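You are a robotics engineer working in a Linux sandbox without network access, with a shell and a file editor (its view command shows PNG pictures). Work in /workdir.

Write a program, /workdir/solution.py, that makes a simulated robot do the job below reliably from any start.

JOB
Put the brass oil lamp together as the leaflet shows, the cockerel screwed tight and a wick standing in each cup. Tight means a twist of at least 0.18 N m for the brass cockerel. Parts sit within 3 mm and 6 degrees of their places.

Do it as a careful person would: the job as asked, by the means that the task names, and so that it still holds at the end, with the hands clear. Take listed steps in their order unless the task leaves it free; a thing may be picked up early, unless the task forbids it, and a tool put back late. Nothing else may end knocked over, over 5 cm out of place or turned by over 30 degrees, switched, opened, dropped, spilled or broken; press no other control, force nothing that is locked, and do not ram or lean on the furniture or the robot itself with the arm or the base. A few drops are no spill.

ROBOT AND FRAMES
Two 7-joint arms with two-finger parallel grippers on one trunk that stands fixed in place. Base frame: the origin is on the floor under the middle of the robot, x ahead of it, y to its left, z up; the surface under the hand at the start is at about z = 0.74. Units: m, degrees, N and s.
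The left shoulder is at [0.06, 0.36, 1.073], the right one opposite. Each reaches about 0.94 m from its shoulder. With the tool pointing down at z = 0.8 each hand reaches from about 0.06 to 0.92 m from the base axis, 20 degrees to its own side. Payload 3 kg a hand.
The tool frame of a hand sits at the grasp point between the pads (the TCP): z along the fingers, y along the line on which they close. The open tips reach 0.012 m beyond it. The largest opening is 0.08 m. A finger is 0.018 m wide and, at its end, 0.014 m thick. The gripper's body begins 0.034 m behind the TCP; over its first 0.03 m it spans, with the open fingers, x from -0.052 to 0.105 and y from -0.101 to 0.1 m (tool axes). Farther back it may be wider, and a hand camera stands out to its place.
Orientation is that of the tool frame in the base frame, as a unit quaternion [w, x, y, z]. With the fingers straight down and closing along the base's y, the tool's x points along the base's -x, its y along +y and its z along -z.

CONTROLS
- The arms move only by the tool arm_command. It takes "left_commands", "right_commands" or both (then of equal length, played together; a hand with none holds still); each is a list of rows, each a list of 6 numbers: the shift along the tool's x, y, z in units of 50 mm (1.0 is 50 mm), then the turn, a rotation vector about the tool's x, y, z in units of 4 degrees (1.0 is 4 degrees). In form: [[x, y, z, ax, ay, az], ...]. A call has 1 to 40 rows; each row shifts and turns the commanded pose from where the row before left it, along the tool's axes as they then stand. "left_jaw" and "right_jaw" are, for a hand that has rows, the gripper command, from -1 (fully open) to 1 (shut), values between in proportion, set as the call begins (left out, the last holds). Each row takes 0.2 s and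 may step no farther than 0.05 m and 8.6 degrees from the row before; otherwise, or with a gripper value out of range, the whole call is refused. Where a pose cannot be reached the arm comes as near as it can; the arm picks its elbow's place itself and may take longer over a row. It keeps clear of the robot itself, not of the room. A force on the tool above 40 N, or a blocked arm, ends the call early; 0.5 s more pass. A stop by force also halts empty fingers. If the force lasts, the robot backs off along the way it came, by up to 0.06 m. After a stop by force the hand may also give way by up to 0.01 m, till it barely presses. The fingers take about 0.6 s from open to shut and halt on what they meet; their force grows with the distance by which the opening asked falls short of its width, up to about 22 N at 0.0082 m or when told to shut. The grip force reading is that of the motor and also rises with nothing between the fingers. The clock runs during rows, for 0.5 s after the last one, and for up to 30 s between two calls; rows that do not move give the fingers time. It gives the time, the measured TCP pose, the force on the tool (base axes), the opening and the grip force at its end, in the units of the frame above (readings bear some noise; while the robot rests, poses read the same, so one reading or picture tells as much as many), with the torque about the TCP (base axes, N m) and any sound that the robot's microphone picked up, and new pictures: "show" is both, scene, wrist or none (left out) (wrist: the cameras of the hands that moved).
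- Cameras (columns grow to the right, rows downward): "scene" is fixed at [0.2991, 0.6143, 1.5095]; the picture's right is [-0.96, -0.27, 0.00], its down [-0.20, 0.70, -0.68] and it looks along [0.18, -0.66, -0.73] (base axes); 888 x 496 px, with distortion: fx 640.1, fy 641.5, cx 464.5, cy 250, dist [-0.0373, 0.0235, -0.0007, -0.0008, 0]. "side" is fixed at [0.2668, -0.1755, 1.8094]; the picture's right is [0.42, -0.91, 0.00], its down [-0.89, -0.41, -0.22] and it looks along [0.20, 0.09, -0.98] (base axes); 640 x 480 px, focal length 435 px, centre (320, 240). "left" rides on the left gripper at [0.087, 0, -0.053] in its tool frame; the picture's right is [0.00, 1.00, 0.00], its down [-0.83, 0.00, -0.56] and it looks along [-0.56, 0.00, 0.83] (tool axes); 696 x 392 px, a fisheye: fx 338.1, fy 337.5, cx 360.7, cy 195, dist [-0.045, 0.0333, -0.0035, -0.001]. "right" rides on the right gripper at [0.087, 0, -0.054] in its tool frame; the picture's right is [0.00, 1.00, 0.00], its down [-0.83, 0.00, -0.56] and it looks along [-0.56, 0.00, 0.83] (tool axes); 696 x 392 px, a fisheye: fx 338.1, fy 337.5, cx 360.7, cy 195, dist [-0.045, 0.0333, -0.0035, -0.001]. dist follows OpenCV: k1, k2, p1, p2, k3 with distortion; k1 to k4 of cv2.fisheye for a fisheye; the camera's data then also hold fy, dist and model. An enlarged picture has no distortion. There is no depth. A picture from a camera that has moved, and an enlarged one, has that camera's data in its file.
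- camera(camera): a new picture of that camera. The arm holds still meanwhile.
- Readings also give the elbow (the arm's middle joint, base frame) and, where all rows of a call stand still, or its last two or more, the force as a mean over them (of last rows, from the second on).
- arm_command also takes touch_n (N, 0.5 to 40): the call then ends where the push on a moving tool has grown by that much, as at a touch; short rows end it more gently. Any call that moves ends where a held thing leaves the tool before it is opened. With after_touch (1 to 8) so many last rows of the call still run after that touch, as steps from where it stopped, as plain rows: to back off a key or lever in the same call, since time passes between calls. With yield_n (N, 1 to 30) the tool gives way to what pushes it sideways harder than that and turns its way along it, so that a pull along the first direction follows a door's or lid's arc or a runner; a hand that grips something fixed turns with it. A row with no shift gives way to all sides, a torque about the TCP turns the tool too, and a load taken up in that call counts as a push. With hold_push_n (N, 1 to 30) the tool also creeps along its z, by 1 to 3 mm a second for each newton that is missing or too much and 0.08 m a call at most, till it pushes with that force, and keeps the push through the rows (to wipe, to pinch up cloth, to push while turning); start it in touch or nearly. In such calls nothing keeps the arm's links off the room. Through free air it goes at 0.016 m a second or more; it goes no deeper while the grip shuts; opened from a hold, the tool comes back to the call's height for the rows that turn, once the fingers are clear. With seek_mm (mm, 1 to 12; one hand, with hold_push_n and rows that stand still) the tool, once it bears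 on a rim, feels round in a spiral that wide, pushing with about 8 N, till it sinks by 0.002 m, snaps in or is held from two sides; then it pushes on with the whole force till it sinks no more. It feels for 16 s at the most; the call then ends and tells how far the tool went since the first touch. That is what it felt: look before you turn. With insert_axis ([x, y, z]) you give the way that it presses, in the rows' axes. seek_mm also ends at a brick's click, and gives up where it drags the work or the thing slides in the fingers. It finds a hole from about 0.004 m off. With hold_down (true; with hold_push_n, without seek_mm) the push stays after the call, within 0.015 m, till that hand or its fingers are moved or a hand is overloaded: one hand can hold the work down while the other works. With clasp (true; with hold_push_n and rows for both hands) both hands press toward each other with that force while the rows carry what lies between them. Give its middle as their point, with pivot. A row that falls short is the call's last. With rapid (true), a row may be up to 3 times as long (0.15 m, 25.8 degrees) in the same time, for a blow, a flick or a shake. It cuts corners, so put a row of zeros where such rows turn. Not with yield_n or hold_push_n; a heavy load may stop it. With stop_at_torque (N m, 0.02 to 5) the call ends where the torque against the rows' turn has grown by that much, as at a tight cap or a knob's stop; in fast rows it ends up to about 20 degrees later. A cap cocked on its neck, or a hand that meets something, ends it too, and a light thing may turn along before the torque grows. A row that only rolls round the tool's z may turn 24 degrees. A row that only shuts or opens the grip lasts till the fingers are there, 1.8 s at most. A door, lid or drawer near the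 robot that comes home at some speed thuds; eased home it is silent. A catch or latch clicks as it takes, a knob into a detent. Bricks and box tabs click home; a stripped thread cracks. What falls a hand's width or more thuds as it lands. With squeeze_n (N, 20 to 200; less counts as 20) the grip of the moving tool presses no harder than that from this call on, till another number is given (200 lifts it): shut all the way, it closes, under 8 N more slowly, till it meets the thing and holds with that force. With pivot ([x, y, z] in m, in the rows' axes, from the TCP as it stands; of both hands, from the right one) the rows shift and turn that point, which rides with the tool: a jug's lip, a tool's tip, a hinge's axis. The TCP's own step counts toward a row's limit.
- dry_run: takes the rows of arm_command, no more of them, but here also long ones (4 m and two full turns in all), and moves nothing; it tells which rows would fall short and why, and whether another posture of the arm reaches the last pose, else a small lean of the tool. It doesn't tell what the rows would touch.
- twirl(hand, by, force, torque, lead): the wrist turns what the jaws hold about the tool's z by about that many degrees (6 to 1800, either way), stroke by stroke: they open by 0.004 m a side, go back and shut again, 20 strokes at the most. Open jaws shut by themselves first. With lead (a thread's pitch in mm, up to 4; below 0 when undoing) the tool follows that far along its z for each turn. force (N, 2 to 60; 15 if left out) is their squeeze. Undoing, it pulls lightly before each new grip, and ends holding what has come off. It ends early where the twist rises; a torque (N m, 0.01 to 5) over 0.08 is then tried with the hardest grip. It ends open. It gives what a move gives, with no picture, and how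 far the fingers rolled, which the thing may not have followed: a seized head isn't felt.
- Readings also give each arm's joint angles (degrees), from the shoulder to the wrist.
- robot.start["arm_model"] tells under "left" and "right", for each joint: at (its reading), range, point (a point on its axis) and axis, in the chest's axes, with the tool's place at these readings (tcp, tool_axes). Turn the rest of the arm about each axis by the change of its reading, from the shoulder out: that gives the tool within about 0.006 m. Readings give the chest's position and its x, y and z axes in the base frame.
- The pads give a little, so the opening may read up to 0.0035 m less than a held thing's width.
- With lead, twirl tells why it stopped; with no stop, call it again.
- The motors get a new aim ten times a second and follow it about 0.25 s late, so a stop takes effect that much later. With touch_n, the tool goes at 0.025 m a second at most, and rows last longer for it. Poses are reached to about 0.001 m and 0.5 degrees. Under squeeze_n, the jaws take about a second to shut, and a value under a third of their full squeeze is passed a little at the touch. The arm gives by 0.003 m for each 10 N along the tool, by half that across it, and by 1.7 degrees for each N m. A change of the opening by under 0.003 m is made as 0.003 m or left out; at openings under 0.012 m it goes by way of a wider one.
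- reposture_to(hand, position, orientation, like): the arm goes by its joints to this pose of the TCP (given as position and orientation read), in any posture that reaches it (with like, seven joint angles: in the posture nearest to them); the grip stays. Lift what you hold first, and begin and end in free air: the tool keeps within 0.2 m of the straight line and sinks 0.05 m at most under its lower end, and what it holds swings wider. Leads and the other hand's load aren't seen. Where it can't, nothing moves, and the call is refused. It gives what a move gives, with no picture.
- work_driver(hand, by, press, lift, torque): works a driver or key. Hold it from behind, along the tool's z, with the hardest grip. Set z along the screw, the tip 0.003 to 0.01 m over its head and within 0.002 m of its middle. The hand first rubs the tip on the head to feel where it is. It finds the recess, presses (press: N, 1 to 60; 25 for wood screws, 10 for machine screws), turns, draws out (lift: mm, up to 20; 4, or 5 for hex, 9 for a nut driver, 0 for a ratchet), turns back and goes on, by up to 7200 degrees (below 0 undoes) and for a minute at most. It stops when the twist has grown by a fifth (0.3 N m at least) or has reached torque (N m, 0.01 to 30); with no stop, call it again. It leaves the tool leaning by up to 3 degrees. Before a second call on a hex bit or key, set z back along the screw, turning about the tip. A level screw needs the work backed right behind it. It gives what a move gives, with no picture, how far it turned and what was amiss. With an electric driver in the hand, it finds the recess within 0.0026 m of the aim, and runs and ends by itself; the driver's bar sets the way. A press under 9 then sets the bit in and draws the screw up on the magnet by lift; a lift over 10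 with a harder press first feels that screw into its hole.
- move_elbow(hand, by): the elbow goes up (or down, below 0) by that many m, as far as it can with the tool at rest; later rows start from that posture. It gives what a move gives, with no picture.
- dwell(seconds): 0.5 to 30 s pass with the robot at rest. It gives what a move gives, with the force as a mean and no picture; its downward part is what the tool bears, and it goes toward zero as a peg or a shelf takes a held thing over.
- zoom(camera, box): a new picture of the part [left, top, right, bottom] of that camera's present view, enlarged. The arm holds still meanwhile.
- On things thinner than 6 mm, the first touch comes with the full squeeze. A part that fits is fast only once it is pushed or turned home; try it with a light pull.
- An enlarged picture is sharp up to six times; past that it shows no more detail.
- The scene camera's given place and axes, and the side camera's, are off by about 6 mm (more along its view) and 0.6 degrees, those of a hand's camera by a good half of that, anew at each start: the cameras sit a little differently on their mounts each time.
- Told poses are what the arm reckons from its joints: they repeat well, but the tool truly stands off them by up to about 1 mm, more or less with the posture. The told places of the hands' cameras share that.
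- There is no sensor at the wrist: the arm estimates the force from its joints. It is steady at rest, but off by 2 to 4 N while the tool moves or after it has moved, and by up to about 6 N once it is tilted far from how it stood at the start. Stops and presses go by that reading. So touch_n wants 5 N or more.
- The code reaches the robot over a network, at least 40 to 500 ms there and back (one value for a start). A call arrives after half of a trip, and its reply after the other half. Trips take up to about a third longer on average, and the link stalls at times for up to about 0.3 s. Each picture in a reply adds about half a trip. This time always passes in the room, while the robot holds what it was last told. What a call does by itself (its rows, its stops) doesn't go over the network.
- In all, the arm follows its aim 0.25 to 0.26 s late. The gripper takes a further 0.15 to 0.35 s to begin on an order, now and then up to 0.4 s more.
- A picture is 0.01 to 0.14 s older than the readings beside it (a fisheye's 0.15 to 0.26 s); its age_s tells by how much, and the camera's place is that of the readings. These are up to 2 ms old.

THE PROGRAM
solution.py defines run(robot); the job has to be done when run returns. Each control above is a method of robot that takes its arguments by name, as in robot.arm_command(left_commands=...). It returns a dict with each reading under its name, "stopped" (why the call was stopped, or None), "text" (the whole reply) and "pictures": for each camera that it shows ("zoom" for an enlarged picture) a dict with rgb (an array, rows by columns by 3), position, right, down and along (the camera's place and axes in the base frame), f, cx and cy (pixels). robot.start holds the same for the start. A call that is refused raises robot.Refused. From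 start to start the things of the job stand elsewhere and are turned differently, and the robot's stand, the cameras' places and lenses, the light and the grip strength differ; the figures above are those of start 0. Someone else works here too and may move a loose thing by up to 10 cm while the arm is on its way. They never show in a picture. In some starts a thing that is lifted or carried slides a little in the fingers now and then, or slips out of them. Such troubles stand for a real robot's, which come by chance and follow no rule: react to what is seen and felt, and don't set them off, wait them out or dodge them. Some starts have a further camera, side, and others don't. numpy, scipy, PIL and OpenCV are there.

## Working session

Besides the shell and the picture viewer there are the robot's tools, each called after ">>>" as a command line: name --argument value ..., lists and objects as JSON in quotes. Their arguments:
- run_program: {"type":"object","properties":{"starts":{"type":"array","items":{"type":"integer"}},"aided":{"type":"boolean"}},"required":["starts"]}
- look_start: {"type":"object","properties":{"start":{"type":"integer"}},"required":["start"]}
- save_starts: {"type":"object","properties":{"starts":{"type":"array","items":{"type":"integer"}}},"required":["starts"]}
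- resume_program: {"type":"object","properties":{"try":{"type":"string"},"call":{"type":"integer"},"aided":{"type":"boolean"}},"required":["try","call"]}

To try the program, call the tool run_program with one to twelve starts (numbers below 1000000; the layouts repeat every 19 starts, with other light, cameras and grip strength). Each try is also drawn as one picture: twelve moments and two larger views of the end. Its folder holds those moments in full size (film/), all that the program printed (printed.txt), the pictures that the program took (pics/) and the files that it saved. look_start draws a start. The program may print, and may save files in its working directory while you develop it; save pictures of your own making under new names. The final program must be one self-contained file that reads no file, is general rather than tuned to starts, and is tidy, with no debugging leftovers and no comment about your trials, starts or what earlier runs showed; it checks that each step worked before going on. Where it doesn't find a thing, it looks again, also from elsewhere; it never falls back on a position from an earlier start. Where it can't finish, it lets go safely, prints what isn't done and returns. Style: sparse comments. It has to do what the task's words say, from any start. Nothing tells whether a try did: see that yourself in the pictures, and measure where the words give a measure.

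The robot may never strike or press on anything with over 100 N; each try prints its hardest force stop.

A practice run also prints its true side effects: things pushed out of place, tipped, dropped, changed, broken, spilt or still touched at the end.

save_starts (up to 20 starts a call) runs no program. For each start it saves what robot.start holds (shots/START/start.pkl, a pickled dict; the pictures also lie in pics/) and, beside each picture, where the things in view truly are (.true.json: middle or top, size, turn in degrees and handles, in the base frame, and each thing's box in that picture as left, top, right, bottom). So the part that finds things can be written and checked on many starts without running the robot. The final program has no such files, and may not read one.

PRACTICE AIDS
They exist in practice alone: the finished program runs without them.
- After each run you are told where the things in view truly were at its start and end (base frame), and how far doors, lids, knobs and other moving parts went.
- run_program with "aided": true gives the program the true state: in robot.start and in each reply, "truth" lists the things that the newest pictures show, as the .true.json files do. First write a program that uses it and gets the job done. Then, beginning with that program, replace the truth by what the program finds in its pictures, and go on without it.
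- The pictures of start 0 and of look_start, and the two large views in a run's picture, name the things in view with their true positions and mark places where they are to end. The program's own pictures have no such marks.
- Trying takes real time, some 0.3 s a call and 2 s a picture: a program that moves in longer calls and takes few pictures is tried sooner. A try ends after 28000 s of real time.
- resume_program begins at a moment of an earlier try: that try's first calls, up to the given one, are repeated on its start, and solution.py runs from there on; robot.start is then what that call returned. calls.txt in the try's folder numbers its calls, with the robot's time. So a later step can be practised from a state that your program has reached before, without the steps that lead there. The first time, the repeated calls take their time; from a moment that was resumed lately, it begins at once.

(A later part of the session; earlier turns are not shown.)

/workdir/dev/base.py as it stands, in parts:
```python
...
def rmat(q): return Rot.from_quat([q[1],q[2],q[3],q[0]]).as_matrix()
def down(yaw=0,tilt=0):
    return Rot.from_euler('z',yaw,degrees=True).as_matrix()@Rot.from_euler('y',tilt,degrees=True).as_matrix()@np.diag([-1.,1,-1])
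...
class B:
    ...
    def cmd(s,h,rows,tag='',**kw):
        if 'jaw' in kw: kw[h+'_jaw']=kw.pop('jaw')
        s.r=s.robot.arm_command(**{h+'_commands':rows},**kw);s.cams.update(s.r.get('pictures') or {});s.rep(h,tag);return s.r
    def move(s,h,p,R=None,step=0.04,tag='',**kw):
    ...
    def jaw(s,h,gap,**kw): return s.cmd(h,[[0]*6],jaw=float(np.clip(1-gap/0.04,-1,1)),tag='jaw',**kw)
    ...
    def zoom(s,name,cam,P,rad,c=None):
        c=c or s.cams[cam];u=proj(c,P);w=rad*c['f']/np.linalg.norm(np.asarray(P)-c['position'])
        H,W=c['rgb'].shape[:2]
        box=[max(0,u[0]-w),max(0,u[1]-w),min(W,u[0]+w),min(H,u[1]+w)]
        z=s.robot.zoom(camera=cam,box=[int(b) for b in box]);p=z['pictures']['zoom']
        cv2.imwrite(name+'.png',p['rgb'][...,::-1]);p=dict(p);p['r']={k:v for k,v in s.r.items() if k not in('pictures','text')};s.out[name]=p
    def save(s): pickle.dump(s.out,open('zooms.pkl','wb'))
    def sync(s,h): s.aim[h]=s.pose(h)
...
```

```bash
cd /workdir/runs/004_start0; cut -c1-200 printed.txt; tail -3 calls.txt
```

```text
foot[ 0.524 -0.005  1.02 ] left 1.5 [0.5241, -0.0052, 1.0196] [-0.002, 0.0, 1.0, 0.001] F [-0.4, 0.9, -1.2] M [-0.2, 0.06, -0.04] gap 0.0301 0.0 None []
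[ 0.524 -0.005  0.937] left 3.1 [0.5241, -0.0055, 0.9371] [-0.001, -0.001, 1.0, 0.001] F [1.9, 1.2, -1.1] M [-0.09, 0.05, -0.16] gap 0.0301 0.1 None []
[ 0.524 -0.005  0.897] left 5.1 [0.524, -0.0051, 0.897] [-0.001, 0.0, 1.0, 0.001] F [0.4, -0.1, 0.3] M [0.04, -0.07, -0.02] gap 0.0301 0.0 None []
jaw left 6.5 [0.524, -0.0048, 0.897] [-0.001, -0.001, 1.0, 0.001] F [0.1, 1.1, 0.0] M [0.06, -0.11, 0.04] gap 0.0079 21.9 None ['left_mean force', 'right_mean force']
 left 7.9 [0.524, -0.0048, 0.897] [-0.001, -0.001, 1.0, 0.0] F [0.1, 1.5, 0.0] M [0.0, -0.01, -0.06] gap 0.0079 21.7 None ['left_mean force', 'right_mean force']
[ 0.524 -0.005  0.96 ] left 9.9 [0.5239, -0.005, 0.9589] [-0.002, 0.0, 1.0, 0.001] F [0.6, -0.5, -16.5] M [0.0, -0.02, 0.09] gap 0.0079 22.3 None []
 left 11.3 [0.5242, -0.005, 0.9593] [-0.001, 0.0, 1.0, 0.001] F [0.6, -0.5, -16.5] M [-0.02, -0.03, 0.09] gap 0.0079 22.1 None ['left_mean force', 'right_mean force']
[0.47 0.11 0.96] left 13.7 [0.4696, 0.1099, 0.9597] [-0.002, 0.383, 0.924, 0.001] F [1.5, -0.4, -16.7] M [-0.11, 0.1, 0.01] gap 0.0079 22.0 None []
[0.47  0.11  0.905] left 15.3 [0.47, 0.11, 0.9053] [-0.002, 0.383, 0.924, 0.001] F [0.8, 1.4, -15.3] M [-0.31, -0.01, 0.01] gap 0.0079 21.9 None []
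[0.47  0.11  0.897] left 17.4 [0.4699, 0.1106, 0.8994] [0.0, 0.383, 0.924, 0.0] F [-0.9, 3.0, -8.1] M [-0.4, -0.05, 0.07] gap 0.0079 22.0 None []
jaw left 19.6 [0.4702, 0.1102, 0.8998] [-0.001, 0.383, 0.924, 0.0] F [1.1, 1.0, -1.9] M [-0.36, 0.05, 0.02] gap 0.0299 0.0 None ['left_mean force', 'right_mean force']
[0.47 0.11 1.02] left 21.8 [0.47, 0.1092, 1.0204] [0.0, -0.001, 1.0, 0.002] F [0.2, 0.1, -1.7] M [-0.16, -0.09, -0.14] gap 0.0299 0.1 None []
   T lamp foot [0.47, 0.111, 0.831] 126.0 0 [0.74, 0.922] {}
bulbous stem[0.392 0.044 1.02 ] left 24.7 [0.3917, 0.044, 1.0197] [0.0, 0.0, 1.0, 0.003] F [1.5, 2.1, -1.2] M [-0.22, 0.04, -0.06] gap 0.0499 0.0 None []
[0.392 0.044 0.838] left 26.7 [0.3916, 0.0439, 0.8382] [0.0, 0.0, 1.0, 0.003] F [1.0, 1.7, 0.0] M [-0.24, -0.05, 0.02] gap 0.0499 0.0 None []
[0.392 0.044 0.798] left 28.7 [0.392, 0.0438, 0.7975] [0.0, 0.0, 1.0, 0.003] F [0.7, 0.8, 0.8] M [-0.3, -0.05, 0.03] gap 0.0499 0.0 None []
jaw left 30.8 [0.3921, 0.0438, 0.7978] [0.0, 0.0, 1.0, 0.002] F [0.3, 0.9, 1.0] M [-0.32, -0.04, 0.01] gap 0.0264 22.0 None ['left_mean force', 'right_mean force']
 left 32.2 [0.3921, 0.0438, 0.7978] [0.0, 0.0, 1.0, 0.002] F [0.4, 0.8, 1.2] M [-0.31, -0.02, 0.01] gap 0.0265 21.8 None ['left_mean force', 'right_mean force']
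[0.392 0.044 1.02 ] left 34.6 [0.3912, 0.0441, 1.0202] [0.0, 0.0, 1.0, 0.003] F [0.7, -0.3, -4.1] M [-0.03, 0.08, -0.05] gap 0.0265 21.8 None []
[0.47 0.11 1.02] left 36.2 [0.47, 0.1101, 1.0203] [0.0, 0.0, 1.0, 0.002] F [0.0, -0.4, -3.7] M [-0.18, -0.01, -0.08] gap 0.0265 21.9 None []
[0.47  0.11  0.984] left 37.4 [0.4694, 0.1095, 0.9837] [0.0, 0.0, 1.0, 0.003] F [1.2, 0.9, -3.2] M [-0.15, 0.2, -0.05] gap 0.0264 22.3 None []
[0.47  0.11  0.972] left 40.5 [0.4694, 0.1102, 0.9717] [-0.001, 0.0, 1.0, 0.001] F [0.8, 2.3, -2.2] M [0.01, 0.16, -0.03] gap 0.0265 22.1 None []
[0.47  0.11  0.891] left 44.9 [0.4693, 0.1107, 0.8907] [0.0, -0.001, 1.0, 0.0] F [-1.8, 4.6, -1.1] M [-0.07, -0.01, 0.17] gap 0.0265 21.7 None []
jaw left 46.7 [0.4694, 0.1107, 0.8909] [0.0, 0.0, 1.0, 0.0] F [0.2, 0.9, -0.4] M [-0.13, 0.05, 0.13] gap 0.0505 0.1 None ['left_mean force', 'right_mean force']
gap: 0.08
right_grip_force: 0.1
right_joint angles: [-10.3, -19.9, 2.2, 152.2, 1.0, 47.7, -9.0]
right_elbow: [0.031, -0.351, 1.3981]
left joints allow a turn about the tool's z of: [280.0, -80.0]
chest position: [0.0001, -0.0001, 1.073]
chest axes: [[1.0, 0.0, 0.0], [0.0, 1.0, 0.0], [0.0, 0.0, 1.0]]
[0.47 0.11 1.02] left 48.5 [0.4699, 0.1095, 1.0193] [0.0, 0.0, 1.0, 0.0] F [0.4, 0.7, -3.1] M [-0.14, 0.13, -0.09] gap 0.0505 0.0 None []
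   T lamp foot [0.47, 0.111, 0.831] 126.0 0 [0.74, 0.922] {}
   T bulbous stem [0.47, 0.111, 0.818] 137.0 0 [0.79, 0.846] {}
five-armed crown[0.599 0.192 1.02 ] left 51.8 [0.5991, 0.1921, 1.0189] [-0.001, 0.0, 1.0, 0.0] F [0.2, 1.2, -1.5] M [-0.28, -0.06, -0.09] gap 0.0455 0.1 None []
[0.599 0.192 0.803] left 54.0 [0.5987, 0.1926, 0.802] [0.0, 0.0, 1.0, 0.0] F [-0.3, 0.9, -0.9] M [-0.1, -0.05, -0.01] gap 0.0455 0.1 None []
[0.599 0.192 0.763] left 56.0 [0.599, 0.1918, 0.762] [0.0, 0.0, 1.0, 0.0] F [-0.3, -0.5, -0.6] M [-0.09, 0.0, -0.03] gap 0.0455 0.0 None []
jaw left 57.5 [0.599, 0.1918, 0.7621] [0.0, -0.001, 1.0, 0.0] F [-0.5, -0.9, 0.1] M [-0.14, 0.04, 0.0] gap 0.0266 22.3 None ['left_mean force', 'right_mean force']
 left 59.0 [0.5989, 0.1918, 0.7621] [0.0, -0.001, 1.0, 0.0] F [-1.8, -0.4, 2.6] M [0.1, -0.07, 0.14] gap 0.0265 22.3 None ['left_mean force', 'right_mean force']
[0.599 0.192 1.02 ] left 61.5 [0.5987, 0.1921, 1.0192] [-0.001, 0.0, 1.0, 0.0] F [0.3, 1.2, -4.8] M [-0.1, -0.06, -0.02] gap 0.0265 22.3 None []
[0.47 0.11 1.02] left 63.3 [0.4695, 0.1093, 1.0193] [0.0, 0.0, 1.0, 0.0] F [1.2, 1.0, -3.7] M [-0.13, 0.11, 0.05] gap 0.0265 22.1 None []
[0.47  0.11  0.949] left 64.7 [0.4699, 0.1098, 0.9479] [0.0, 0.0, 1.0, 0.0] F [1.1, 0.8, -3.5] M [-0.18, 0.13, 0.08] gap 0.0265 21.8 None []
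[0.47  0.11  0.937] left 67.0 [0.4698, 0.1099, 0.9446] [0.0, 0.0, 1.0, 0.0] F [1.0, 0.7, -2.4] M [-0.21, 0.12, 0.16] gap 0.0265 21.8 stopped in row 4 (left hand): the force on the tool changed by as m
 left 79.0 [0.4636, 0.1113, 0.8876] [0.0, 0.0, 1.0, 0.0] F [0.3, 0.8, -3.0] M [-0.25, -0.18, 0.0] gap 0.0265 21.9 stopped in row 2 (left hand): it sank and bears again, or is held from two sides; the 
time: 79.0
left_position: [0.4636, 0.1113, 0.8876]
left_orientation: [0.0, 0.0, 1.0, 0.0]
left_ft_force: [0.3, 0.8, -3.0]
left_mean force: [0.0, 0.69, 2.78]
left_moment: [-0.25, -0.18, 0.0]
left_finger_gap: 0.0265
left_grip_force: 21.9
left_joint angles: [20.0, 6.1, 11.4, 142.5, -2.3, 31.6, 33.3]
left_elbow: [0.1609, 0.306, 1.379]
right_position: [0.4539, -0.4159, 0.9936]
right_orientation: [0.0, -0.001, 1.0, 0.0]
right_ft_force: [-0.2, 0.8, 0.5]
right_mean force: [0.01, 0.79, 0.36]
right_moment: [-0.27, 0.15, 0.07]
right_finger_gap: 0.08
right_grip_force: 0.0
right_joint angles: [-10.3, -19.9, 2.2, 152.2, 1.0, 47.7, -9.0]
right_elbow: [0.031, -0.352, 1.3979]
left joints allow a turn about the tool's z of: [280.0, -80.0]
the left tool went since the first touch: [-0.0068, 0.0016, -0.0568]
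chest position: [0.0002, -0.0001, 1.073]
chest axes: [[1.0, 0.0, -0.0001], [0.0, 1.0, 0.0], [0.0001, 0.0, 1.0]]
stopped in row 2 (left hand): it sank and bears again, or is held from two sides; the commanded pose is now the measured one
[0.47  0.11  0.891] left 80.4 [0.4673, 0.1107, 0.8899] [-0.002, 0.0, 1.0, 0.001] F [-7.9, 1.6, -5.8] M [-0.21, -0.29, -0.09] gap 0.0265 22.6 None []
jaw left 82.2 [0.4677, 0.1111, 0.8898] [-0.003, 0.001, 1.0, 0.002] F [-0.4, 0.2, -1.8] M [-0.07, -0.14, -0.07] gap 0.0445 0.0 None ['left_mean force', 'right_mean force']
gap: 0.08
right_grip_force: 0.0
right_joint angles: [-10.3, -19.9, 2.2, 152.2, 1.0, 47.7, -9.0]
right_elbow: [0.031, -0.352, 1.3979]
left joints allow a turn about the tool's z of: [280.0, -80.0]
chest position: [0.0001, -0.0001, 1.073]
chest axes: [[1.0, 0.0, 0.0], [0.0, 1.0, 0.0], [0.0, 0.0, 1.0]]
[0.47 0.11 1.02] left 84.0 [0.4697, 0.1105, 1.0204] [0.002, 0.001, 1.0, -0.001] F [0.8, 1.4, -2.3] M [-0.31, -0.01, -0.09] gap 0.0445 0.1 None []
   T lamp foot [0.47, 0.111, 0.831] 126.0 0 [0.74, 0.922] {}
   T five-armed crown [0.464, 0.113, 0.857] 72.0 0 [0.846, 0.868] {}
ribbed stem[ 0.366 -0.02   1.02 ] left 87.4 [0.3652, -0.0198, 1.0198] [0.002, 0.001, 1.0, 0.0] F [1.5, 0.3, -0.6] M [-0.14, 0.32, -0.08] gap 0.0445 0.0 None []
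[ 0.366 -0.02   0.819] left 89.6 [0.3661, -0.0197, 0.8185] [0.002, 0.001, 1.0, -0.001] F [0.5, 1.4, -1.3] M [-0.1, 0.15, 0.01] gap 0.0445 0.1 None []
[ 0.366 -0.02   0.779] left 91.6 [0.3658, -0.0197, 0.7787] [0.002, 0.001, 1.0, -0.001] F [0.1, 1.0, 0.2] M [-0.12, 0.01, 0.07] gap 0.0445 0.0 None []
jaw left 93.5 [0.3658, -0.0197, 0.7788] [0.002, 0.001, 1.0, -0.001] F [-0.2, 1.1, 0.2] M [-0.09, -0.01, 0.05] gap 0.0264 22.1 None ['left_mean force', 'right_mean force']
 left 94.9 [0.3658, -0.0197, 0.7788] [0.002, 0.001, 1.0, -0.001] F [-0.2, 1.1, 0.3] M [-0.12, 0.01, 0.06] gap 0.0264 21.8 None ['left_mean force', 'right_mean force']
[ 0.366 -0.02   1.02 ] left 97.5 [0.366, -0.0196, 1.0194] [0.002, 0.001, 1.0, -0.001] F [1.2, 1.8, -3.1] M [-0.37, -0.02, 0.0] gap 0.0264 22.3 None []
[0.47 0.11 1.02] left 99.5 [0.4695, 0.1108, 1.0192] [0.002, 0.001, 1.0, -0.001] F [0.4, 0.1, -1.8] M [-0.16, -0.1, 0.08] gap 0.0264 22.1 None []
[0.47  0.11  0.965] left 100.9 [0.4699, 0.1105, 0.9647] [0.002, 0.001, 1.0, -0.001] F [1.2, 1.4, -2.3] M [-0.1, -0.04, -0.09] gap 0.0264 21.8 None []
[0.47  0.11  0.953] left 103.9 [0.47, 0.1103, 0.9524] [0.002, 0.001, 1.0, -0.001] F [0.0, 1.6, -1.5] M [-0.23, -0.17, 0.02] gap 0.0264 22.6 None []
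[0.47   0.11   0.9075] left 106.9 [0.47, 0.1107, 0.9068] [0.002, 0.0, 1.0, -0.001] F [-1.2, 4.1, 0.8] M [-0.21, -0.12, 0.07] gap 0.0264 22.1 None []
jaw left 108.7 [0.47, 0.1107, 0.9068] [0.002, 0.001, 1.0, -0.001] F [0.7, 0.6, -0.1] M [-0.21, -0.09, 0.08] gap 0.0454 0.1 None ['left_mean force', 'right_mean force']
gap: 0.08
right_grip_force: 0.1
right_joint angles: [-10.3, -19.9, 2.2, 152.2, 1.0, 47.7, -9.0]
right_elbow: [0.031, -0.3519, 1.398]
left joints allow a turn about the tool's z of: [240.0, -80.0]
chest position: [0.0001, -0.0001, 1.073]
chest axes: [[1.0, 0.0, 0.0], [0.0, 1.0, 0.0], [0.0, 0.0, 1.0]]
[0.47 0.11 1.02] left 110.3 [0.4694, 0.1103, 1.0193] [0.003, 0.001, 1.0, -0.002] F [0.6, 0.5, -2.3] M [-0.08, 0.09, -0.12] gap 0.0454 0.1 None []
   T lamp foot [0.47, 0.111, 0.831] 126.0 0 [0.74, 0.922] {}
   T ribbed stem [0.47, 0.111, 0.889] 21.0 0 [0.868, 0.91] {}
brass cockerel[0.305 0.11  1.02 ] left 114.7 [0.3049, 0.1105, 1.0191] [0.003, 0.602, 0.799, 0.0] F [1.6, 1.3, -2.1] M [-0.12, 0.13, -0.06] gap 0.0304 0.0 None []
[0.305 0.11  0.83 ] left 116.7 [0.3047, 0.1099, 0.8295] [0.001, 0.601, 0.799, 0.0] F [0.9, 1.8, -2.1] M [-0.14, 0.11, -0.08] gap 0.0304 0.0 None []
[0.305 0.11  0.79 ] left 118.7 [0.3069, 0.1039, 0.8065] [0.034, 0.599, 0.8, 0.014] F [6.2, 6.1, 29.2] M [0.12, -2.19, 0.25] gap 0.0304 0.1 None []
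jaw left 120.3 [0.3066, 0.1039, 0.8065] [0.033, 0.602, 0.797, 0.015] F [-3.9, -1.4, 30.3] M [-0.01, -2.09, -0.19] gap 0.008 22.3 None ['left_mean force', 'right_mean force']
 left 121.7 [0.3065, 0.104, 0.8065] [0.032, 0.602, 0.797, 0.014] F [-3.6, -0.9, 31.4] M [0.06, -1.96, -0.15] gap 0.008 22.5 None ['left_mean force', 'right_mean force']
[0.305 0.11  1.02 ] left 124.1 [0.3046, 0.1106, 1.0182] [0.001, 0.601, 0.799, 0.0] F [0.3, 0.0, -3.8] M [0.02, -0.03, -0.23] gap 0.0078 22.0 None []
[0.47 0.11 1.02] left 127.1 [0.4695, 0.1105, 1.0185] [0.003, 0.001, 1.0, 0.002] F [-0.7, 1.1, -3.0] M [-0.37, -0.14, -0.05] gap 0.0078 22.0 None []
[0.47  0.11  0.976] left 128.5 [0.4713, 0.1095, 0.9838] [0.005, 0.001, 1.0, 0.002] F [-0.4, 1.9, 17.5] M [0.03, 0.04, 0.02] gap 0.0078 23.0 None []
[0.47 0.11 0.96] left 130.6 [0.4711, 0.11, 0.9837] [0.004, 0.001, 1.0, 0.0] F [2.5, -0.1, 0.8] M [-0.11, 0.0, -0.12] gap 0.0078 22.2 stopped in row 3 (left hand): the force on the tool changed by as m
   T lamp foot [0.47, 0.111, 0.831] 126.0 0 [0.74, 0.922] {}
   T brass cockerel [0.462, 0.11, 0.957] 0.0 3 [0.922, 0.992] {}
73 128.9 s zoom
74 130.6 s arm_command
75 130.9 s camera
```

```bash
cd /workdir
cat dev/base.py > solution.py; cat >> solution.py <<'E'
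def run(robot):
    b=B(robot);h='left'
    def pick(P,zg,R,g,name):
        P=list(P)
        b.move(h,P+[1.02],R,jaw=1-g/0.04,tag=name)
        b.move(h,P+[zg+0.04],R)
        b.move(h,P+[zg],R,step=0.01)
        b.jaw(h,0)
    def where(n):
        T=b.robot.camera(camera='side')['truth']+b.robot.camera(camera='scene')['truth']
        return [t for t in T if t['name']==n][0]['centre'][:2]
    F=[0.524,-0.005]
    for name,zg,g,zrel in [('bulbous stem',0.798,0.05,0.891),('five-armed crown',0.763,0.045,0.891),('ribbed stem',0.779,0.045,0.9075)]:
        P=where(name)
        if 'crown' in name: P=[P[0]+0.0063,P[1]-0.002]
        pick(P,zg,down(0),g,name)
        b.move(h,P+[1.02]);b.move(h,F+[1.02])
        z0=0.922+zg-0.74
        b.move(h,F+[z0+0.004])
        r=b.move(h,F+[z0-0.008],step=0.002,touch_n=6)
        if r['stopped']:
            r=b.cmd(h,[[0]*6]*2,hold_push_n=8,seek_mm=4);b.sync(h)
        r=b.move(h,F+[zrel],step=0.005,touch_n=10)
        r=b.jaw(h,g)
        b.move(h,F+[1.02])
    name='brass cockerel';P=where(name);zg=0.792
    pick(P,zg,down(-74),0.03,name)
    b.move(h,P+[1.02]);b.move(h,F+[1.02],down(45))
    z0=0.922+zg-0.74
    b.move(h,F+[z0+0.004],show='wrist')
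    b.zoom('pre_cock',h,F+[0.935],0.04)
    r=b.move(h,F+[z0-0.012],step=0.001,touch_n=6)
    b.truth([name,'lamp foot'])
    print('SCREW')
    for k in range(22):
        r=b.cmd(h,[[0,0,0,0,0,2.5]]*18,hold_push_n=5,stop_at_torque=0.3,tag='turn')
        b.sync(h);b.truth([name,'lamp foot'])
        if r['stopped'] and 'torque' in r['stopped']: print(r['text']);break
        b.jaw(h,0.07)
        b.cmd(h,[[0,0,0,0,0,-5]]*9+[[0]*6],tag='back')
        b.jaw(h,0)
    b.cmd(h,[[0]*6]*3)
    b.jaw(h,0.07);b.sync(h)
    b.move(h,F+[1.04])
    b.truth([name,'lamp foot'])
    b.save()
E
```

```text
(no output)
```

>>> run_program --starts '[0]' --aided true

```text
start 0: the program ran to its end; ended at 366 s after 165 calls; force stops 0; side effects: none; picture: runs/005_start0/film.png
truly, at the start (base frame, m): lamp foot middle [0.524, -0.005, 0.831], turned 175.0 degrees; bulbous stem middle [0.392, 0.044, 0.768], turned 140.0 degrees; five-armed crown middle [0.599, 0.192, 0.751], turned 74.0 degrees; ribbed stem middle [0.366, -0.02, 0.761], turned 21.0 degrees; oil cup middle [0.659, -0.188, 0.751], turned 59.0 degrees; cotton wick middle [0.626, -0.089, 0.757], turned -165.0 degrees; oil cup middle [0.349, -0.237, 0.751], turned 101.0 degrees; cotton wick middle [0.427, -0.231, 0.757], turned 33.0 degrees; oil cup middle [0.358, -0.107, 0.751], turned 69.0 degrees; cotton wick middle [0.544, -0.3, 0.757], turned 96.0 degrees; oil cup middle [0.574, -0.167, 0.751], turned 7.0 degrees; cotton wick middle [0.463, -0.113, 0.757], turned -157.0 degrees; oil cup middle [0.53, -0.242, 0.751], turned 3.0 degrees; cotton wick middle [0.588, -0.243, 0.757], turned 151.0 degrees; brass cockerel middle [0.305, 0.11, 0.774], turned -74.0 degrees; biscuit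 middle [0.459, -0.439, 0.756], turned -90.0 degrees
truly, at the end (base frame, m): lamp foot middle [0.525, -0.006, 0.831], turned 175.0 degrees; bulbous stem middle [0.525, -0.006, 0.818], turned 143.0 degrees; five-armed crown middle [0.519, -0.004, 0.857], turned 72.0 degrees; ribbed stem middle [0.525, -0.006, 0.889], turned 20.0 degrees; oil cup middle [0.659, -0.188, 0.751], turned 59.0 degrees; cotton wick middle [0.626, -0.089, 0.757], turned -165.0 degrees; oil cup middle [0.349, -0.237, 0.751], turned 101.0 degrees; cotton wick middle [0.427, -0.231, 0.757], turned 33.0 degrees; oil cup middle [0.358, -0.107, 0.751], turned 69.0 degrees; cotton wick middle [0.544, -0.3, 0.757], turned 96.0 degrees; oil cup middle [0.574, -0.167, 0.751], turned 7.0 degrees; cotton wick middle [0.463, -0.113, 0.757], turned -157.0 degrees; oil cup middle [0.53, -0.242, 0.751], turned 3.0 degrees; cotton wick middle [0.588, -0.243, 0.757], turned 151.0 degrees; brass cockerel middle [0.525, -0.005, 0.947], turned -135.0 degrees; biscuit middle [0.459, -0.439, 0.756], turned -90.0 degrees
4] gap 0.0701 0.1 None ['left_mean force', 'right_mean force']
back left 333.6 [0.5247, -0.0052, 0.946] [0.0, -0.385, 0.923, -0.003] F [-2.5, 3.2, 6.3] M [-0.28, -0.04, -0.09] gap 0.0701 0.0 None []
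jaw left 335.4 [0.5248, -0.0056, 0.9461] [0.001, -0.384, 0.923, -0.002] F [-0.2, 1.9, 5.8] M [-0.12, 0.14, -0.06] gap 0.0079 22.3 None ['left_mean force', 'right_mean force']
turn left 341.4 [0.5243, -0.0058, 0.9455] [-0.001, 0.923, 0.384, -0.001] F [0.0, 0.5, 6.1] M [-0.05, 0.21, -0.02] gap 0.0079 22.3 None []
   T lamp foot [0.525, -0.006, 0.831] 175.0 0 [0.74, 0.922] {}
   T brass cockerel [0.524, -0.006, 0.947] 45.0 0 [0.913, 0.981] {}
jaw left 343.9 [0.5243, -0.0058, 0.9456] [-0.001, 0.923, 0.385, -0.001] F [0.6, 1.2, -1.6] M [-0.11, 0.1, -0.04] gap 0.0699 0.1 None ['left_mean force', 'right_mean force']
back left 346.7 [0.5244, -0.0048, 0.9461] [0.002, -0.384, 0.923, -0.004] F [-1.4, 2.5, 4.8] M [-0.22, -0.16, -0.1] gap 0.0699 0.1 None []
jaw left 348.5 [0.5245, -0.0054, 0.946] [0.002, -0.384, 0.923, -0.003] F [-0.5, 1.5, 5.2] M [-0.14, -0.02, -0.07] gap 0.0079 21.5 None ['left_mean force', 'right_mean force']
turn left 352.9 [0.5241, -0.0058, 0.9455] [0.001, 0.923, 0.384, -0.001] F [0.8, 0.4, 4.9] M [-0.09, 0.14, -0.09] gap 0.0079 22.2 None []
   T lamp foot [0.525, -0.006, 0.831] 175.0 0 [0.74, 0.922] {}
   T brass cockerel [0.524, -0.006, 0.947] 45.0 0 [0.913, 0.981] {}
jaw left 355.8 [0.5241, -0.0058, 0.9455] [0.001, 0.923, 0.384, -0.001] F [0.8, 1.6, -0.8] M [-0.15, 0.04, -0.1] gap 0.0699 0.0 None ['left_mean force', 'right_mean force']
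back left 358.7 [0.5246, -0.005, 0.946] [0.002, -0.386, 0.923, -0.003] F [-1.7, 2.5, 4.2] M [-0.33, 0.0, 0.02] gap 0.0699 0.1 None []
jaw left 360.3 [0.5246, -0.0053, 0.946] [0.0, -0.382, 0.924, -0.001] F [-1.1, 0.4, 4.2] M [-0.24, 0.11, 0.06] gap 0.0079 22.3 None ['left_mean force', 'right_mean force']
 left 361.7 [0.5246, -0.0053, 0.9459] [0.0, -0.382, 0.924, -0.001] F [-1.0, 0.4, 4.2] M [-0.22, 0.11, 0.05] gap 0.0079 22.1 None ['left_mean force', 'right_mean force']
jaw left 363.9 [0.5247, -0.0052, 0.946] [-0.001, -0.384, 0.924, 0.0] F [0.6, 1.0, -2.7] M [-0.23, 0.02, 0.03] gap 0.0703 0.0 None ['left_mean force', 'right_mean force']
[ 0.524 -0.005  1.04 ] left 365.6 [0.5229, -0.0049, 1.0362] [-0.001, -0.384, 0.924, 0.0] F [1.2, 0.3, -1.7] M [-0.24, 0.06, -0.05] gap 0.0703 0.0 None []
   T lamp foot [0.525, -0.006, 0.831] 175.0 0 [0.74, 0.922] {}
   T brass cockerel [0.525, -0.005, 0.947] -135.0 0 [0.913, 0.981] {}
```

```bash
cd /workdir/runs/005_start0; grep -A200 "^brass cock" printed.txt | grep -v -E "^(right_|chest)" | cut -c1-260 | head -90
```

```text
brass cockerel[0.305 0.11  1.02 ] left 74.6 [0.3053, 0.1105, 1.0176] [0.002, 0.602, 0.799, 0.001] F [0.4, 0.4, -1.1] M [-0.11, -0.02, 0.05] gap 0.0304 0.0 None []
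[0.305 0.11  0.832] left 76.6 [0.3043, 0.1106, 0.8307] [0.001, 0.602, 0.799, 0.001] F [0.4, 1.1, -0.2] M [-0.22, -0.15, 0.0] gap 0.0304 0.1 None []
[0.305 0.11  0.792] left 78.6 [0.3052, 0.1103, 0.7907] [0.001, 0.602, 0.799, 0.001] F [0.1, 1.0, 0.3] M [-0.22, -0.11, 0.01] gap 0.0304 0.0 None []
jaw left 80.0 [0.3052, 0.1104, 0.7907] [0.0, 0.602, 0.799, 0.001] F [0.3, 0.9, 0.3] M [-0.18, -0.07, 0.01] gap 0.0079 22.0 None ['left_mean force', 'right_mean force']
[0.305 0.11  1.02 ] left 82.3 [0.3045, 0.11, 1.0181] [0.0, 0.601, 0.799, 0.001] F [2.2, 0.6, -3.8] M [-0.1, 0.17, -0.13] gap 0.0079 21.8 None []
[ 0.524 -0.005  1.02 ] left 86.2 [0.5241, -0.0051, 1.0186] [0.002, -0.381, 0.925, -0.001] F [-0.2, 0.7, -3.1] M [-0.06, -0.02, -0.14] gap 0.0079 22.1 None []
[ 0.524 -0.005  0.978] left 87.7 [0.5242, -0.0049, 0.9765] [0.002, -0.381, 0.925, 0.0] F [1.6, -0.1, -1.8] M [-0.03, 0.14, 0.05] gap 0.0079 22.2 None []
[ 0.524 -0.005  0.962] left 90.9 [0.5239, -0.0052, 0.9711] [0.001, -0.381, 0.925, -0.001] F [0.8, 0.5, -0.5] M [-0.13, 0.27, 0.12] gap 0.0079 21.7 stopped in row 9 (left hand): the force on the tool changed by as much as was asked; the commanded pose now lies 
   T lamp foot [0.524, -0.005, 0.831] 175.0 0 [0.74, 0.922] {}
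   T brass cockerel [0.524, -0.005, 0.955] 45.0 0 [0.921, 0.989] {}
SCREW
turn left 95.8 [0.5238, -0.0046, 0.9673] [0.0, 0.925, 0.38, -0.001] F [-2.2, 0.9, 4.5] M [-0.16, -0.11, 0.06] gap 0.0079 21.8 None []
   T lamp foot [0.524, -0.005, 0.831] 175.0 0 [0.74, 0.922] {}
   T brass cockerel [0.524, -0.005, 0.951] -135.0 0 [0.917, 0.985] {}
jaw left 98.5 [0.5238, -0.0045, 0.9673] [0.0, 0.925, 0.379, -0.001] F [-0.6, 0.0, 0.1] M [-0.19, -0.15, 0.03] gap 0.0703 0.0 None ['left_mean force', 'right_mean force']
back left 101.3 [0.524, -0.0048, 0.9651] [-0.001, -0.383, 0.924, 0.001] F [0.8, 1.8, -1.6] M [-0.37, -0.05, 0.0] gap 0.0703 0.0 None []
jaw left 103.2 [0.5237, -0.0046, 0.965] [-0.002, -0.383, 0.924, 0.001] F [-0.4, 2.6, -1.3] M [-0.33, -0.05, 0.0] gap 0.0079 22.0 None ['left_mean force', 'right_mean force']
turn left 107.6 [0.5234, -0.0055, 0.9645] [-0.001, 0.925, 0.381, 0.0] F [-3.7, 3.1, 5.9] M [-0.16, 0.27, -0.02] gap 0.0079 21.7 None []
   T lamp foot [0.524, -0.005, 0.831] 175.0 0 [0.74, 0.922] {}
   T brass cockerel [0.523, -0.005, 0.95] 45.0 0 [0.916, 0.984] {}
jaw left 110.3 [0.5234, -0.0054, 0.9645] [0.0, 0.924, 0.382, 0.0] F [1.8, 1.1, -0.2] M [-0.14, 0.21, -0.02] gap 0.0698 0.1 None ['left_mean force', 'right_mean force']
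back left 113.1 [0.5241, -0.0048, 0.9619] [0.0, -0.384, 0.923, 0.001] F [0.5, 0.6, -2.1] M [-0.15, 0.1, -0.08] gap 0.0698 0.1 None []
jaw left 115.3 [0.524, -0.0045, 0.9615] [0.0, -0.383, 0.924, 0.0] F [-0.4, 2.2, -1.5] M [-0.18, 0.09, -0.04] gap 0.0079 22.2 None ['left_mean force', 'right_mean force']
turn left 119.8 [0.5229, -0.0057, 0.9607] [0.001, 0.924, 0.383, -0.002] F [-3.2, 4.2, 4.2] M [-0.22, 0.14, -0.03] gap 0.0079 22.3 None []
   T lamp foot [0.524, -0.005, 0.831] 175.0 0 [0.74, 0.922] {}
   T brass cockerel [0.524, -0.005, 0.95] -135.0 0 [0.916, 0.984] {}
jaw left 122.5 [0.5228, -0.0058, 0.9608] [0.001, 0.924, 0.382, -0.002] F [1.1, 1.5, -1.7] M [-0.2, 0.1, -0.02] gap 0.0703 0.0 None ['left_mean force', 'right_mean force']
back left 125.3 [0.5238, -0.0054, 0.9582] [0.002, -0.383, 0.924, 0.001] F [0.7, 0.9, -1.1] M [-0.33, 0.08, -0.03] gap 0.0703 0.0 None []
jaw left 127.1 [0.5237, -0.0051, 0.9581] [0.002, -0.382, 0.924, 0.001] F [-0.2, 1.8, -1.1] M [-0.31, 0.12, -0.02] gap 0.0079 22.1 None ['left_mean force', 'right_mean force']
turn left 131.5 [0.5236, -0.005, 0.9575] [0.001, 0.924, 0.383, 0.0] F [-3.5, 1.5, 5.1] M [-0.06, 0.28, 0.05] gap 0.0079 22.0 None []
   T lamp foot [0.524, -0.005, 0.831] 175.0 0 [0.74, 0.922] {}
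   T brass cockerel [0.523, -0.005, 0.949] 45.0 0 [0.915, 0.983] {}
jaw left 134.0 [0.5237, -0.0048, 0.9575] [0.0, 0.924, 0.383, -0.001] F [0.8, 0.7, -0.9] M [-0.04, 0.2, 0.03] gap 0.0704 0.0 None ['left_mean force', 'right_mean force']
back left 136.8 [0.524, -0.0045, 0.9544] [0.003, -0.383, 0.924, 0.0] F [0.7, 0.9, -1.2] M [-0.27, -0.07, 0.0] gap 0.0704 0.2 None []
jaw left 138.6 [0.524, -0.0044, 0.9545] [0.002, -0.382, 0.924, 0.001] F [1.0, 1.0, -1.3] M [-0.27, 0.0, -0.02] gap 0.0079 21.7 None ['left_mean force', 'right_mean force']
turn left 143.0 [0.5229, -0.0055, 0.9539] [0.001, 0.925, 0.381, -0.001] F [-2.3, 3.2, 4.7] M [-0.1, 0.17, -0.05] gap 0.0079 22.2 None []
   T lamp foot [0.524, -0.005, 0.831] 175.0 0 [0.74, 0.922] {}
   T brass cockerel [0.524, -0.005, 0.948] -135.0 0 [0.914, 0.982] {}
jaw left 145.5 [0.5229, -0.0055, 0.9538] [0.0, 0.925, 0.381, -0.001] F [1.4, 1.3, -2.0] M [-0.16, 0.1, -0.04] gap 0.0699 0.0 None ['left_mean force', 'right_mean force']
back left 148.3 [0.5239, -0.0048, 0.9514] [-0.001, -0.384, 0.923, 0.001] F [-0.3, 0.4, -0.8] M [-0.12, 0.08, -0.18] gap 0.0699 0.1 None []
jaw left 150.1 [0.5238, -0.0047, 0.9512] [0.0, -0.383, 0.924, 0.001] F [-0.9, 1.2, -0.8] M [-0.13, 0.09, -0.18] gap 0.0079 21.5 None ['left_mean force', 'right_mean force']
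turn left 156.1 [0.5232, -0.0055, 0.9505] [0.0, 0.924, 0.383, -0.001] F [-4.6, 2.1, 5.6] M [0.01, -0.02, -0.09] gap 0.0079 21.8 None []
   T lamp foot [0.524, -0.005, 0.831] 175.0 0 [0.74, 0.922] {}
   T brass cockerel [0.524, -0.006, 0.948] 45.0 0 [0.914, 0.982] {}
jaw left 158.8 [0.5232, -0.0055, 0.9505] [0.0, 0.924, 0.383, -0.001] F [0.2, 0.1, -1.8] M [-0.04, -0.07, -0.11] gap 0.0696 0.2 None ['left_mean force', 'right_mean force']
back left 161.6 [0.5233, -0.0049, 0.9476] [-0.001, -0.384, 0.924, 0.0] F [0.9, 0.9, -1.8] M [-0.12, 0.02, -0.09] gap 0.0696 0.1 None []
jaw left 163.6 [0.5236, -0.0048, 0.9476] [-0.001, -0.382, 0.924, 0.001] F [1.3, 0.5, -1.8] M [-0.15, 0.03, -0.1] gap 0.0079 22.0 None ['left_mean force', 'right_mean force']
turn left 168.4 [0.5232, -0.0054, 0.9471] [-0.001, 0.925, 0.381, 0.0] F [-2.0, 2.8, 3.5] M [-0.15, 0.13, -0.17] gap 0.0079 22.2 None []
   T lamp foot [0.524, -0.005, 0.831] 175.0 0 [0.74, 0.922] {}
   T brass cockerel [0.524, -0.005, 0.947] -135.0 0 [0.913, 0.981] {}
jaw left 170.9 [0.5232, -0.0055, 0.9473] [-0.001, 0.925, 0.381, 0.0] F [1.2, 1.8, 0.2] M [-0.17, 0.15, -0.17] gap 0.0701 0.0 None ['left_mean force', 'right_mean force']
back left 173.7 [0.5247, -0.0051, 0.9465] [-0.001, -0.385, 0.923, -0.001] F [-0.2, 0.6, 1.3] M [-0.09, -0.11, -0.16] gap 0.0701 0.0 None []
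jaw left 175.8 [0.5228, -0.0038, 0.9465] [0.002, -0.382, 0.924, -0.003] F [-5.2, 3.9, 2.5] M [-0.13, -0.31, -0.1] gap 0.0359 22.2 None ['left_mean force', 'right_mean force']
turn left 180.6 [0.5248, -0.0066, 0.946] [-0.004, 0.923, 0.384, -0.004] F [4.5, -5.0, 4.5] M [-0.16, 0.42, -0.26] gap 0.0358 21.9 None []
   T lamp foot [0.524, -0.005, 0.831] 175.0 0 [0.74, 0.922] {}
   T brass cockerel [0.524, -0.005, 0.947] 162.0 0 [0.913, 0.981] {}
jaw left 182.9 [0.525, -0.0067, 0.9461] [-0.005, 0.923, 0.384, -0.005] F [0.6, 1.1, -0.2] M [-0.24, -0.06, -0.28] gap 0.0698 0.1 None ['left_mean force', 'right_mean force']
back left 185.8 [0.5238, -0.0063, 0.9463] [0.002, -0.384, 0.923, -0.004] F [-3.0, 1.3, 4.2] M [-0.24, -0.35, -0.06] gap 0.0698 0.1 None []
jaw left 187.9 [0.5227, -0.0048, 0.9466] [0.002, -0.385, 0.923, -0.004] F [-5.9, 5.1, 6.2] M [-0.27, -0.49, 0.0] gap 0.0373 22.0 None ['left_mean force', 'right_mean force']
turn left 192.4 [0.5258, -0.006, 0.9458] [-0.005, 0.923, 0.385, -0.005] F [5.2, -3.0, 4.7] M [0.28, 0.49, -0.06] gap 0.0372 22.4 None []
   T lamp foot [0.524, -0.005, 0.831] 175.0 0 [0.74, 0.923] {}
   T brass cockerel [0.524, -0.005, 0.947] 148.0 0 [0.913, 0.981] {}
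jaw left 194.7 [0.5261, -0.0059, 0.9457] [-0.007, 0.923, 0.384, -0.006] F [-0.3, 0.3, -0.9] M [-0.09, -0.18, -0.02] gap 0.0702 0.0 None ['left_mean force', 'right_mean force']
back left 197.5 [0.5238, -0.0059, 0.9463] [0.004, -0.383, 0.924, -0.004] F [0.2, 1.2, 5.9] M [-0.32, -0.16, 0.0] gap 0.0702 0.2 None []
jaw left 199.6 [0.5228, -0.0046, 0.9465] [0.004, -0.384, 0.923, -0.004] F [-5.3, 6.5, 8.3] M [-0.45, -0.34, -0.08] gap 0.037 22.1 None ['left_mean force', 'right_mean force']
turn left 204.5 [0.5255, -0.0064, 0.946] [-0.005, 0.924, 0.382, -0.005] F [5.7, -1.9, 3.6] M [0.1, 0.4, -0.09] gap 0.0369 22.2 None []
   T lamp foot [0.524, -0.005, 0.831] 174.0 0 [0.74, 0.923] {}
   T brass cockerel [0.524, -0.005, 0.947] 139.0 0 [0.913, 0.981] {}
jaw left 206.7 [0.5256, -0.0061, 0.9459] [-0.007, 0.924, 0.382, -0.007] F [1.1, 1.0, -0.7] M [-0.16, -0.02, -0.08] gap 0.0699 0.0 None ['left_mean force', 'right_mean force']
back left 209.7 [0.5239, -0.0055, 0.9464] [0.005, -0.383, 0.924, -0.004] F [-2.6, 1.7, 5.5] M [-0.21, -0.29, -0.12] gap 0.0699 0.1 None []
jaw left 211.6 [0.5226, -0.0046, 0.9464] [0.002, -0.384, 0.923, -0.004] F [-5.5, 6.4, 7.6] M [-0.18, -0.27, -0.08] gap 0.0366 22.0 None ['left_mean force', 'right_mean force']
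turn left 216.4 [0.5255, -0.0065, 0.946] [-0.004, 0.924, 0.383, -0.004] F [5.5, -3.0, 5.1] M [0.27, 0.6, -0.26] gap 0.0366 21.7 None []
   T lamp foot [0.524, -0.005, 0.832] 174.0 0 [0.74, 0.923] {}
   T brass cockerel [0.524, -0.005, 0.947] 134.0 0 [0.913, 0.981] {}
jaw left 219.5 [0.5261, -0.007, 0.9456] [-0.007, 0.924, 0.382, -0.005] F [-0.1, 0.3, -1.3] M [-0.13, 0.09, -0.2] gap 0.0695 0.1 None ['left_mean force', 'right_mean force']
back left 222.3 [0.5236, -0.0048, 0.9459] [0.004, -0.384, 0.923, -0.004] F [-2.8, 3.4, 5.8] M [-0.15, -0.2, 0.15] gap 0.0695 0.0 None []
jaw left 224.3 [0.5232, -0.004, 0.9464] [0.003, -0.383, 0.924, -0.004] F [-6.2, 6.0, 6.6] M [-0.22, -0.27, 0.14] gap 0.0371 22.1 None ['left_mean force', 'right_mean force']
turn left 228.7 [0.5253, -0.0067, 0.946] [-0.004, 0.924, 0.384, -0.004] F [5.2, -3.1, 4.7] M [0.08, 0.56, -0.09] gap 0.037 22.6 None []
   T lamp foot [0.524, -0.005, 0.831] 175.0 0 [0.74, 0.923] {}
   T brass cockerel [0.524, -0.005, 0.947] 130.0 0 [0.913, 0.981] {}
jaw left 231.4 [0.5259, -0.0073, 0.9457] [-0.007, 0.923, 0.384, -0.004] F [0.8, 1.8, -0.6] M [-0.33, 0.04, -0.14] gap 0.07 0.0 None ['left_mean force', 'right_mean force']
back left 234.2 [0.5239, -0.0058, 0.9462] [0.003, -0.383, 0.924, -0.002] F [-1.5, 1.6, 5.3] M [-0.12, -0.09, 0.08] gap 0.07 0.0 None []
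jaw left 236.3 [0.5224, -0.0042, 0.9462] [0.003, -0.385, 0.923, -0.005] F [-5.4, 3.9, 7.3] M [-0.09, -0.32, 0.05] gap 0.0373 22.3 None ['left_mean force', 'right_mean force']
turn left 240.7 [0.5257, -0.0062, 0.9459] [-0.004, 0.924, 0.382, -0.004] F [5.4, -2.8, 4.3] M [0.21, 0.49, -0.16] gap 0.0372 22.5 None []
   T lamp foot [0.524, -0.005, 0.832] 175.0 0 [0.74, 0.923] {}
   T brass cockerel [0.524, -0.005, 0.947] 121.0 0 [0.913, 0.981] {}
jaw left 244.0 [0.5259, -0.007, 0.9457] [-0.007, 0.924, 0.383, -0.004] F [0.9, 1.3, -1.2] M [-0.1, 0.13, -0.16] gap 0.0702 0.1 None ['left_mean force', 'right_mean force']
back left 246.9 [0.5243, -0.0052, 0.9462] [0.001, -0.385, 0.923, -0.003] F [-3.6, 3.1, 6.8] M [-0.17, -0.21, -0.16] gap 0.0702 0.0 None []
jaw left 248.8 [0.5231, -0.0038, 0.9461] [0.003, -0.385, 0.923, -0.005] F [-4.6, 6.6, 7.0] M [-0.22, -0.09, -0.11] gap 0.0371 21.7 None ['left_mean force', 'right_mean force']
turn left 253.7 [0.5253, -0.0071, 0.9457] [-0.005, 0.923, 0.385, -0.003] F [5.0, -3.6, 4.1] M [-0.12, 0.59, 0.1] gap 0.0371 21.7 None []
```

```bash
cd /workdir; grep -n -E " (87|90|91|92)\.[0-9] s" runs/005_start0/calls.txt; cat dev/base.py > solution.py; cat >> solution.py <<'E'
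def run(robot):
    b=B(robot);h='left';F=[0.524,-0.005];name='brass cockerel'
    def rep(h,tag=''):
        r=b.r;R=rmat(r[h+'_orientation']);print(tag[:8],r['time'],r[h+'_position'],'yaw %.1f'%np.degrees(np.arctan2(-R[1,0],-R[0,0])),'F',r[h+'_ft_force'],'M',r[h+'_moment'],'gap',r[h+'_finger_gap'],(r['stopped'] or '')[:150])
    b.rep=rep
    b.move(h,F+[0.9665],down(45),step=0.002)
    z=0.9665
    for k in range(16):
        z-=0.000625
        r=b.cmd(h,[[0,0,0.000625/18/0.05,0,0,2.5]]*18+[[0]*6],stop_at_torque=0.2,tag='turn')
        b.aim[h]=(np.array(F+[z]),down(45-180))
        if k%3==0 or k>8:b.truth([name])
        if r['stopped']: print(r['text']);b.sync(h);break
        b.jaw(h,0.07)
        b.cmd(h,[[0,0,0,0,0,-5]]*9+[[0]*6],tag='back');b.aim[h]=(np.array(F+[z]),down(45))
        b.jaw(h,0)
    b.cmd(h,[[0]*6]*3,tag='rest');b.truth([name,'lamp foot','five-armed crown'])
    for k in range(10):
        b.cmd(h,[[0,0,0,0,0,0.25]]*3+[[0]*6]*2,tag='+3deg');b.truth([name,'lamp foot'])
    b.jaw(h,0.07);b.sync(h)
    b.move(h,F+[1.04])
    b.truth([name,'lamp foot'])
E
```

```text
48:48 87.7 s arm_command
50:50 90.9 s arm_command
51:51 91.2 s camera
```

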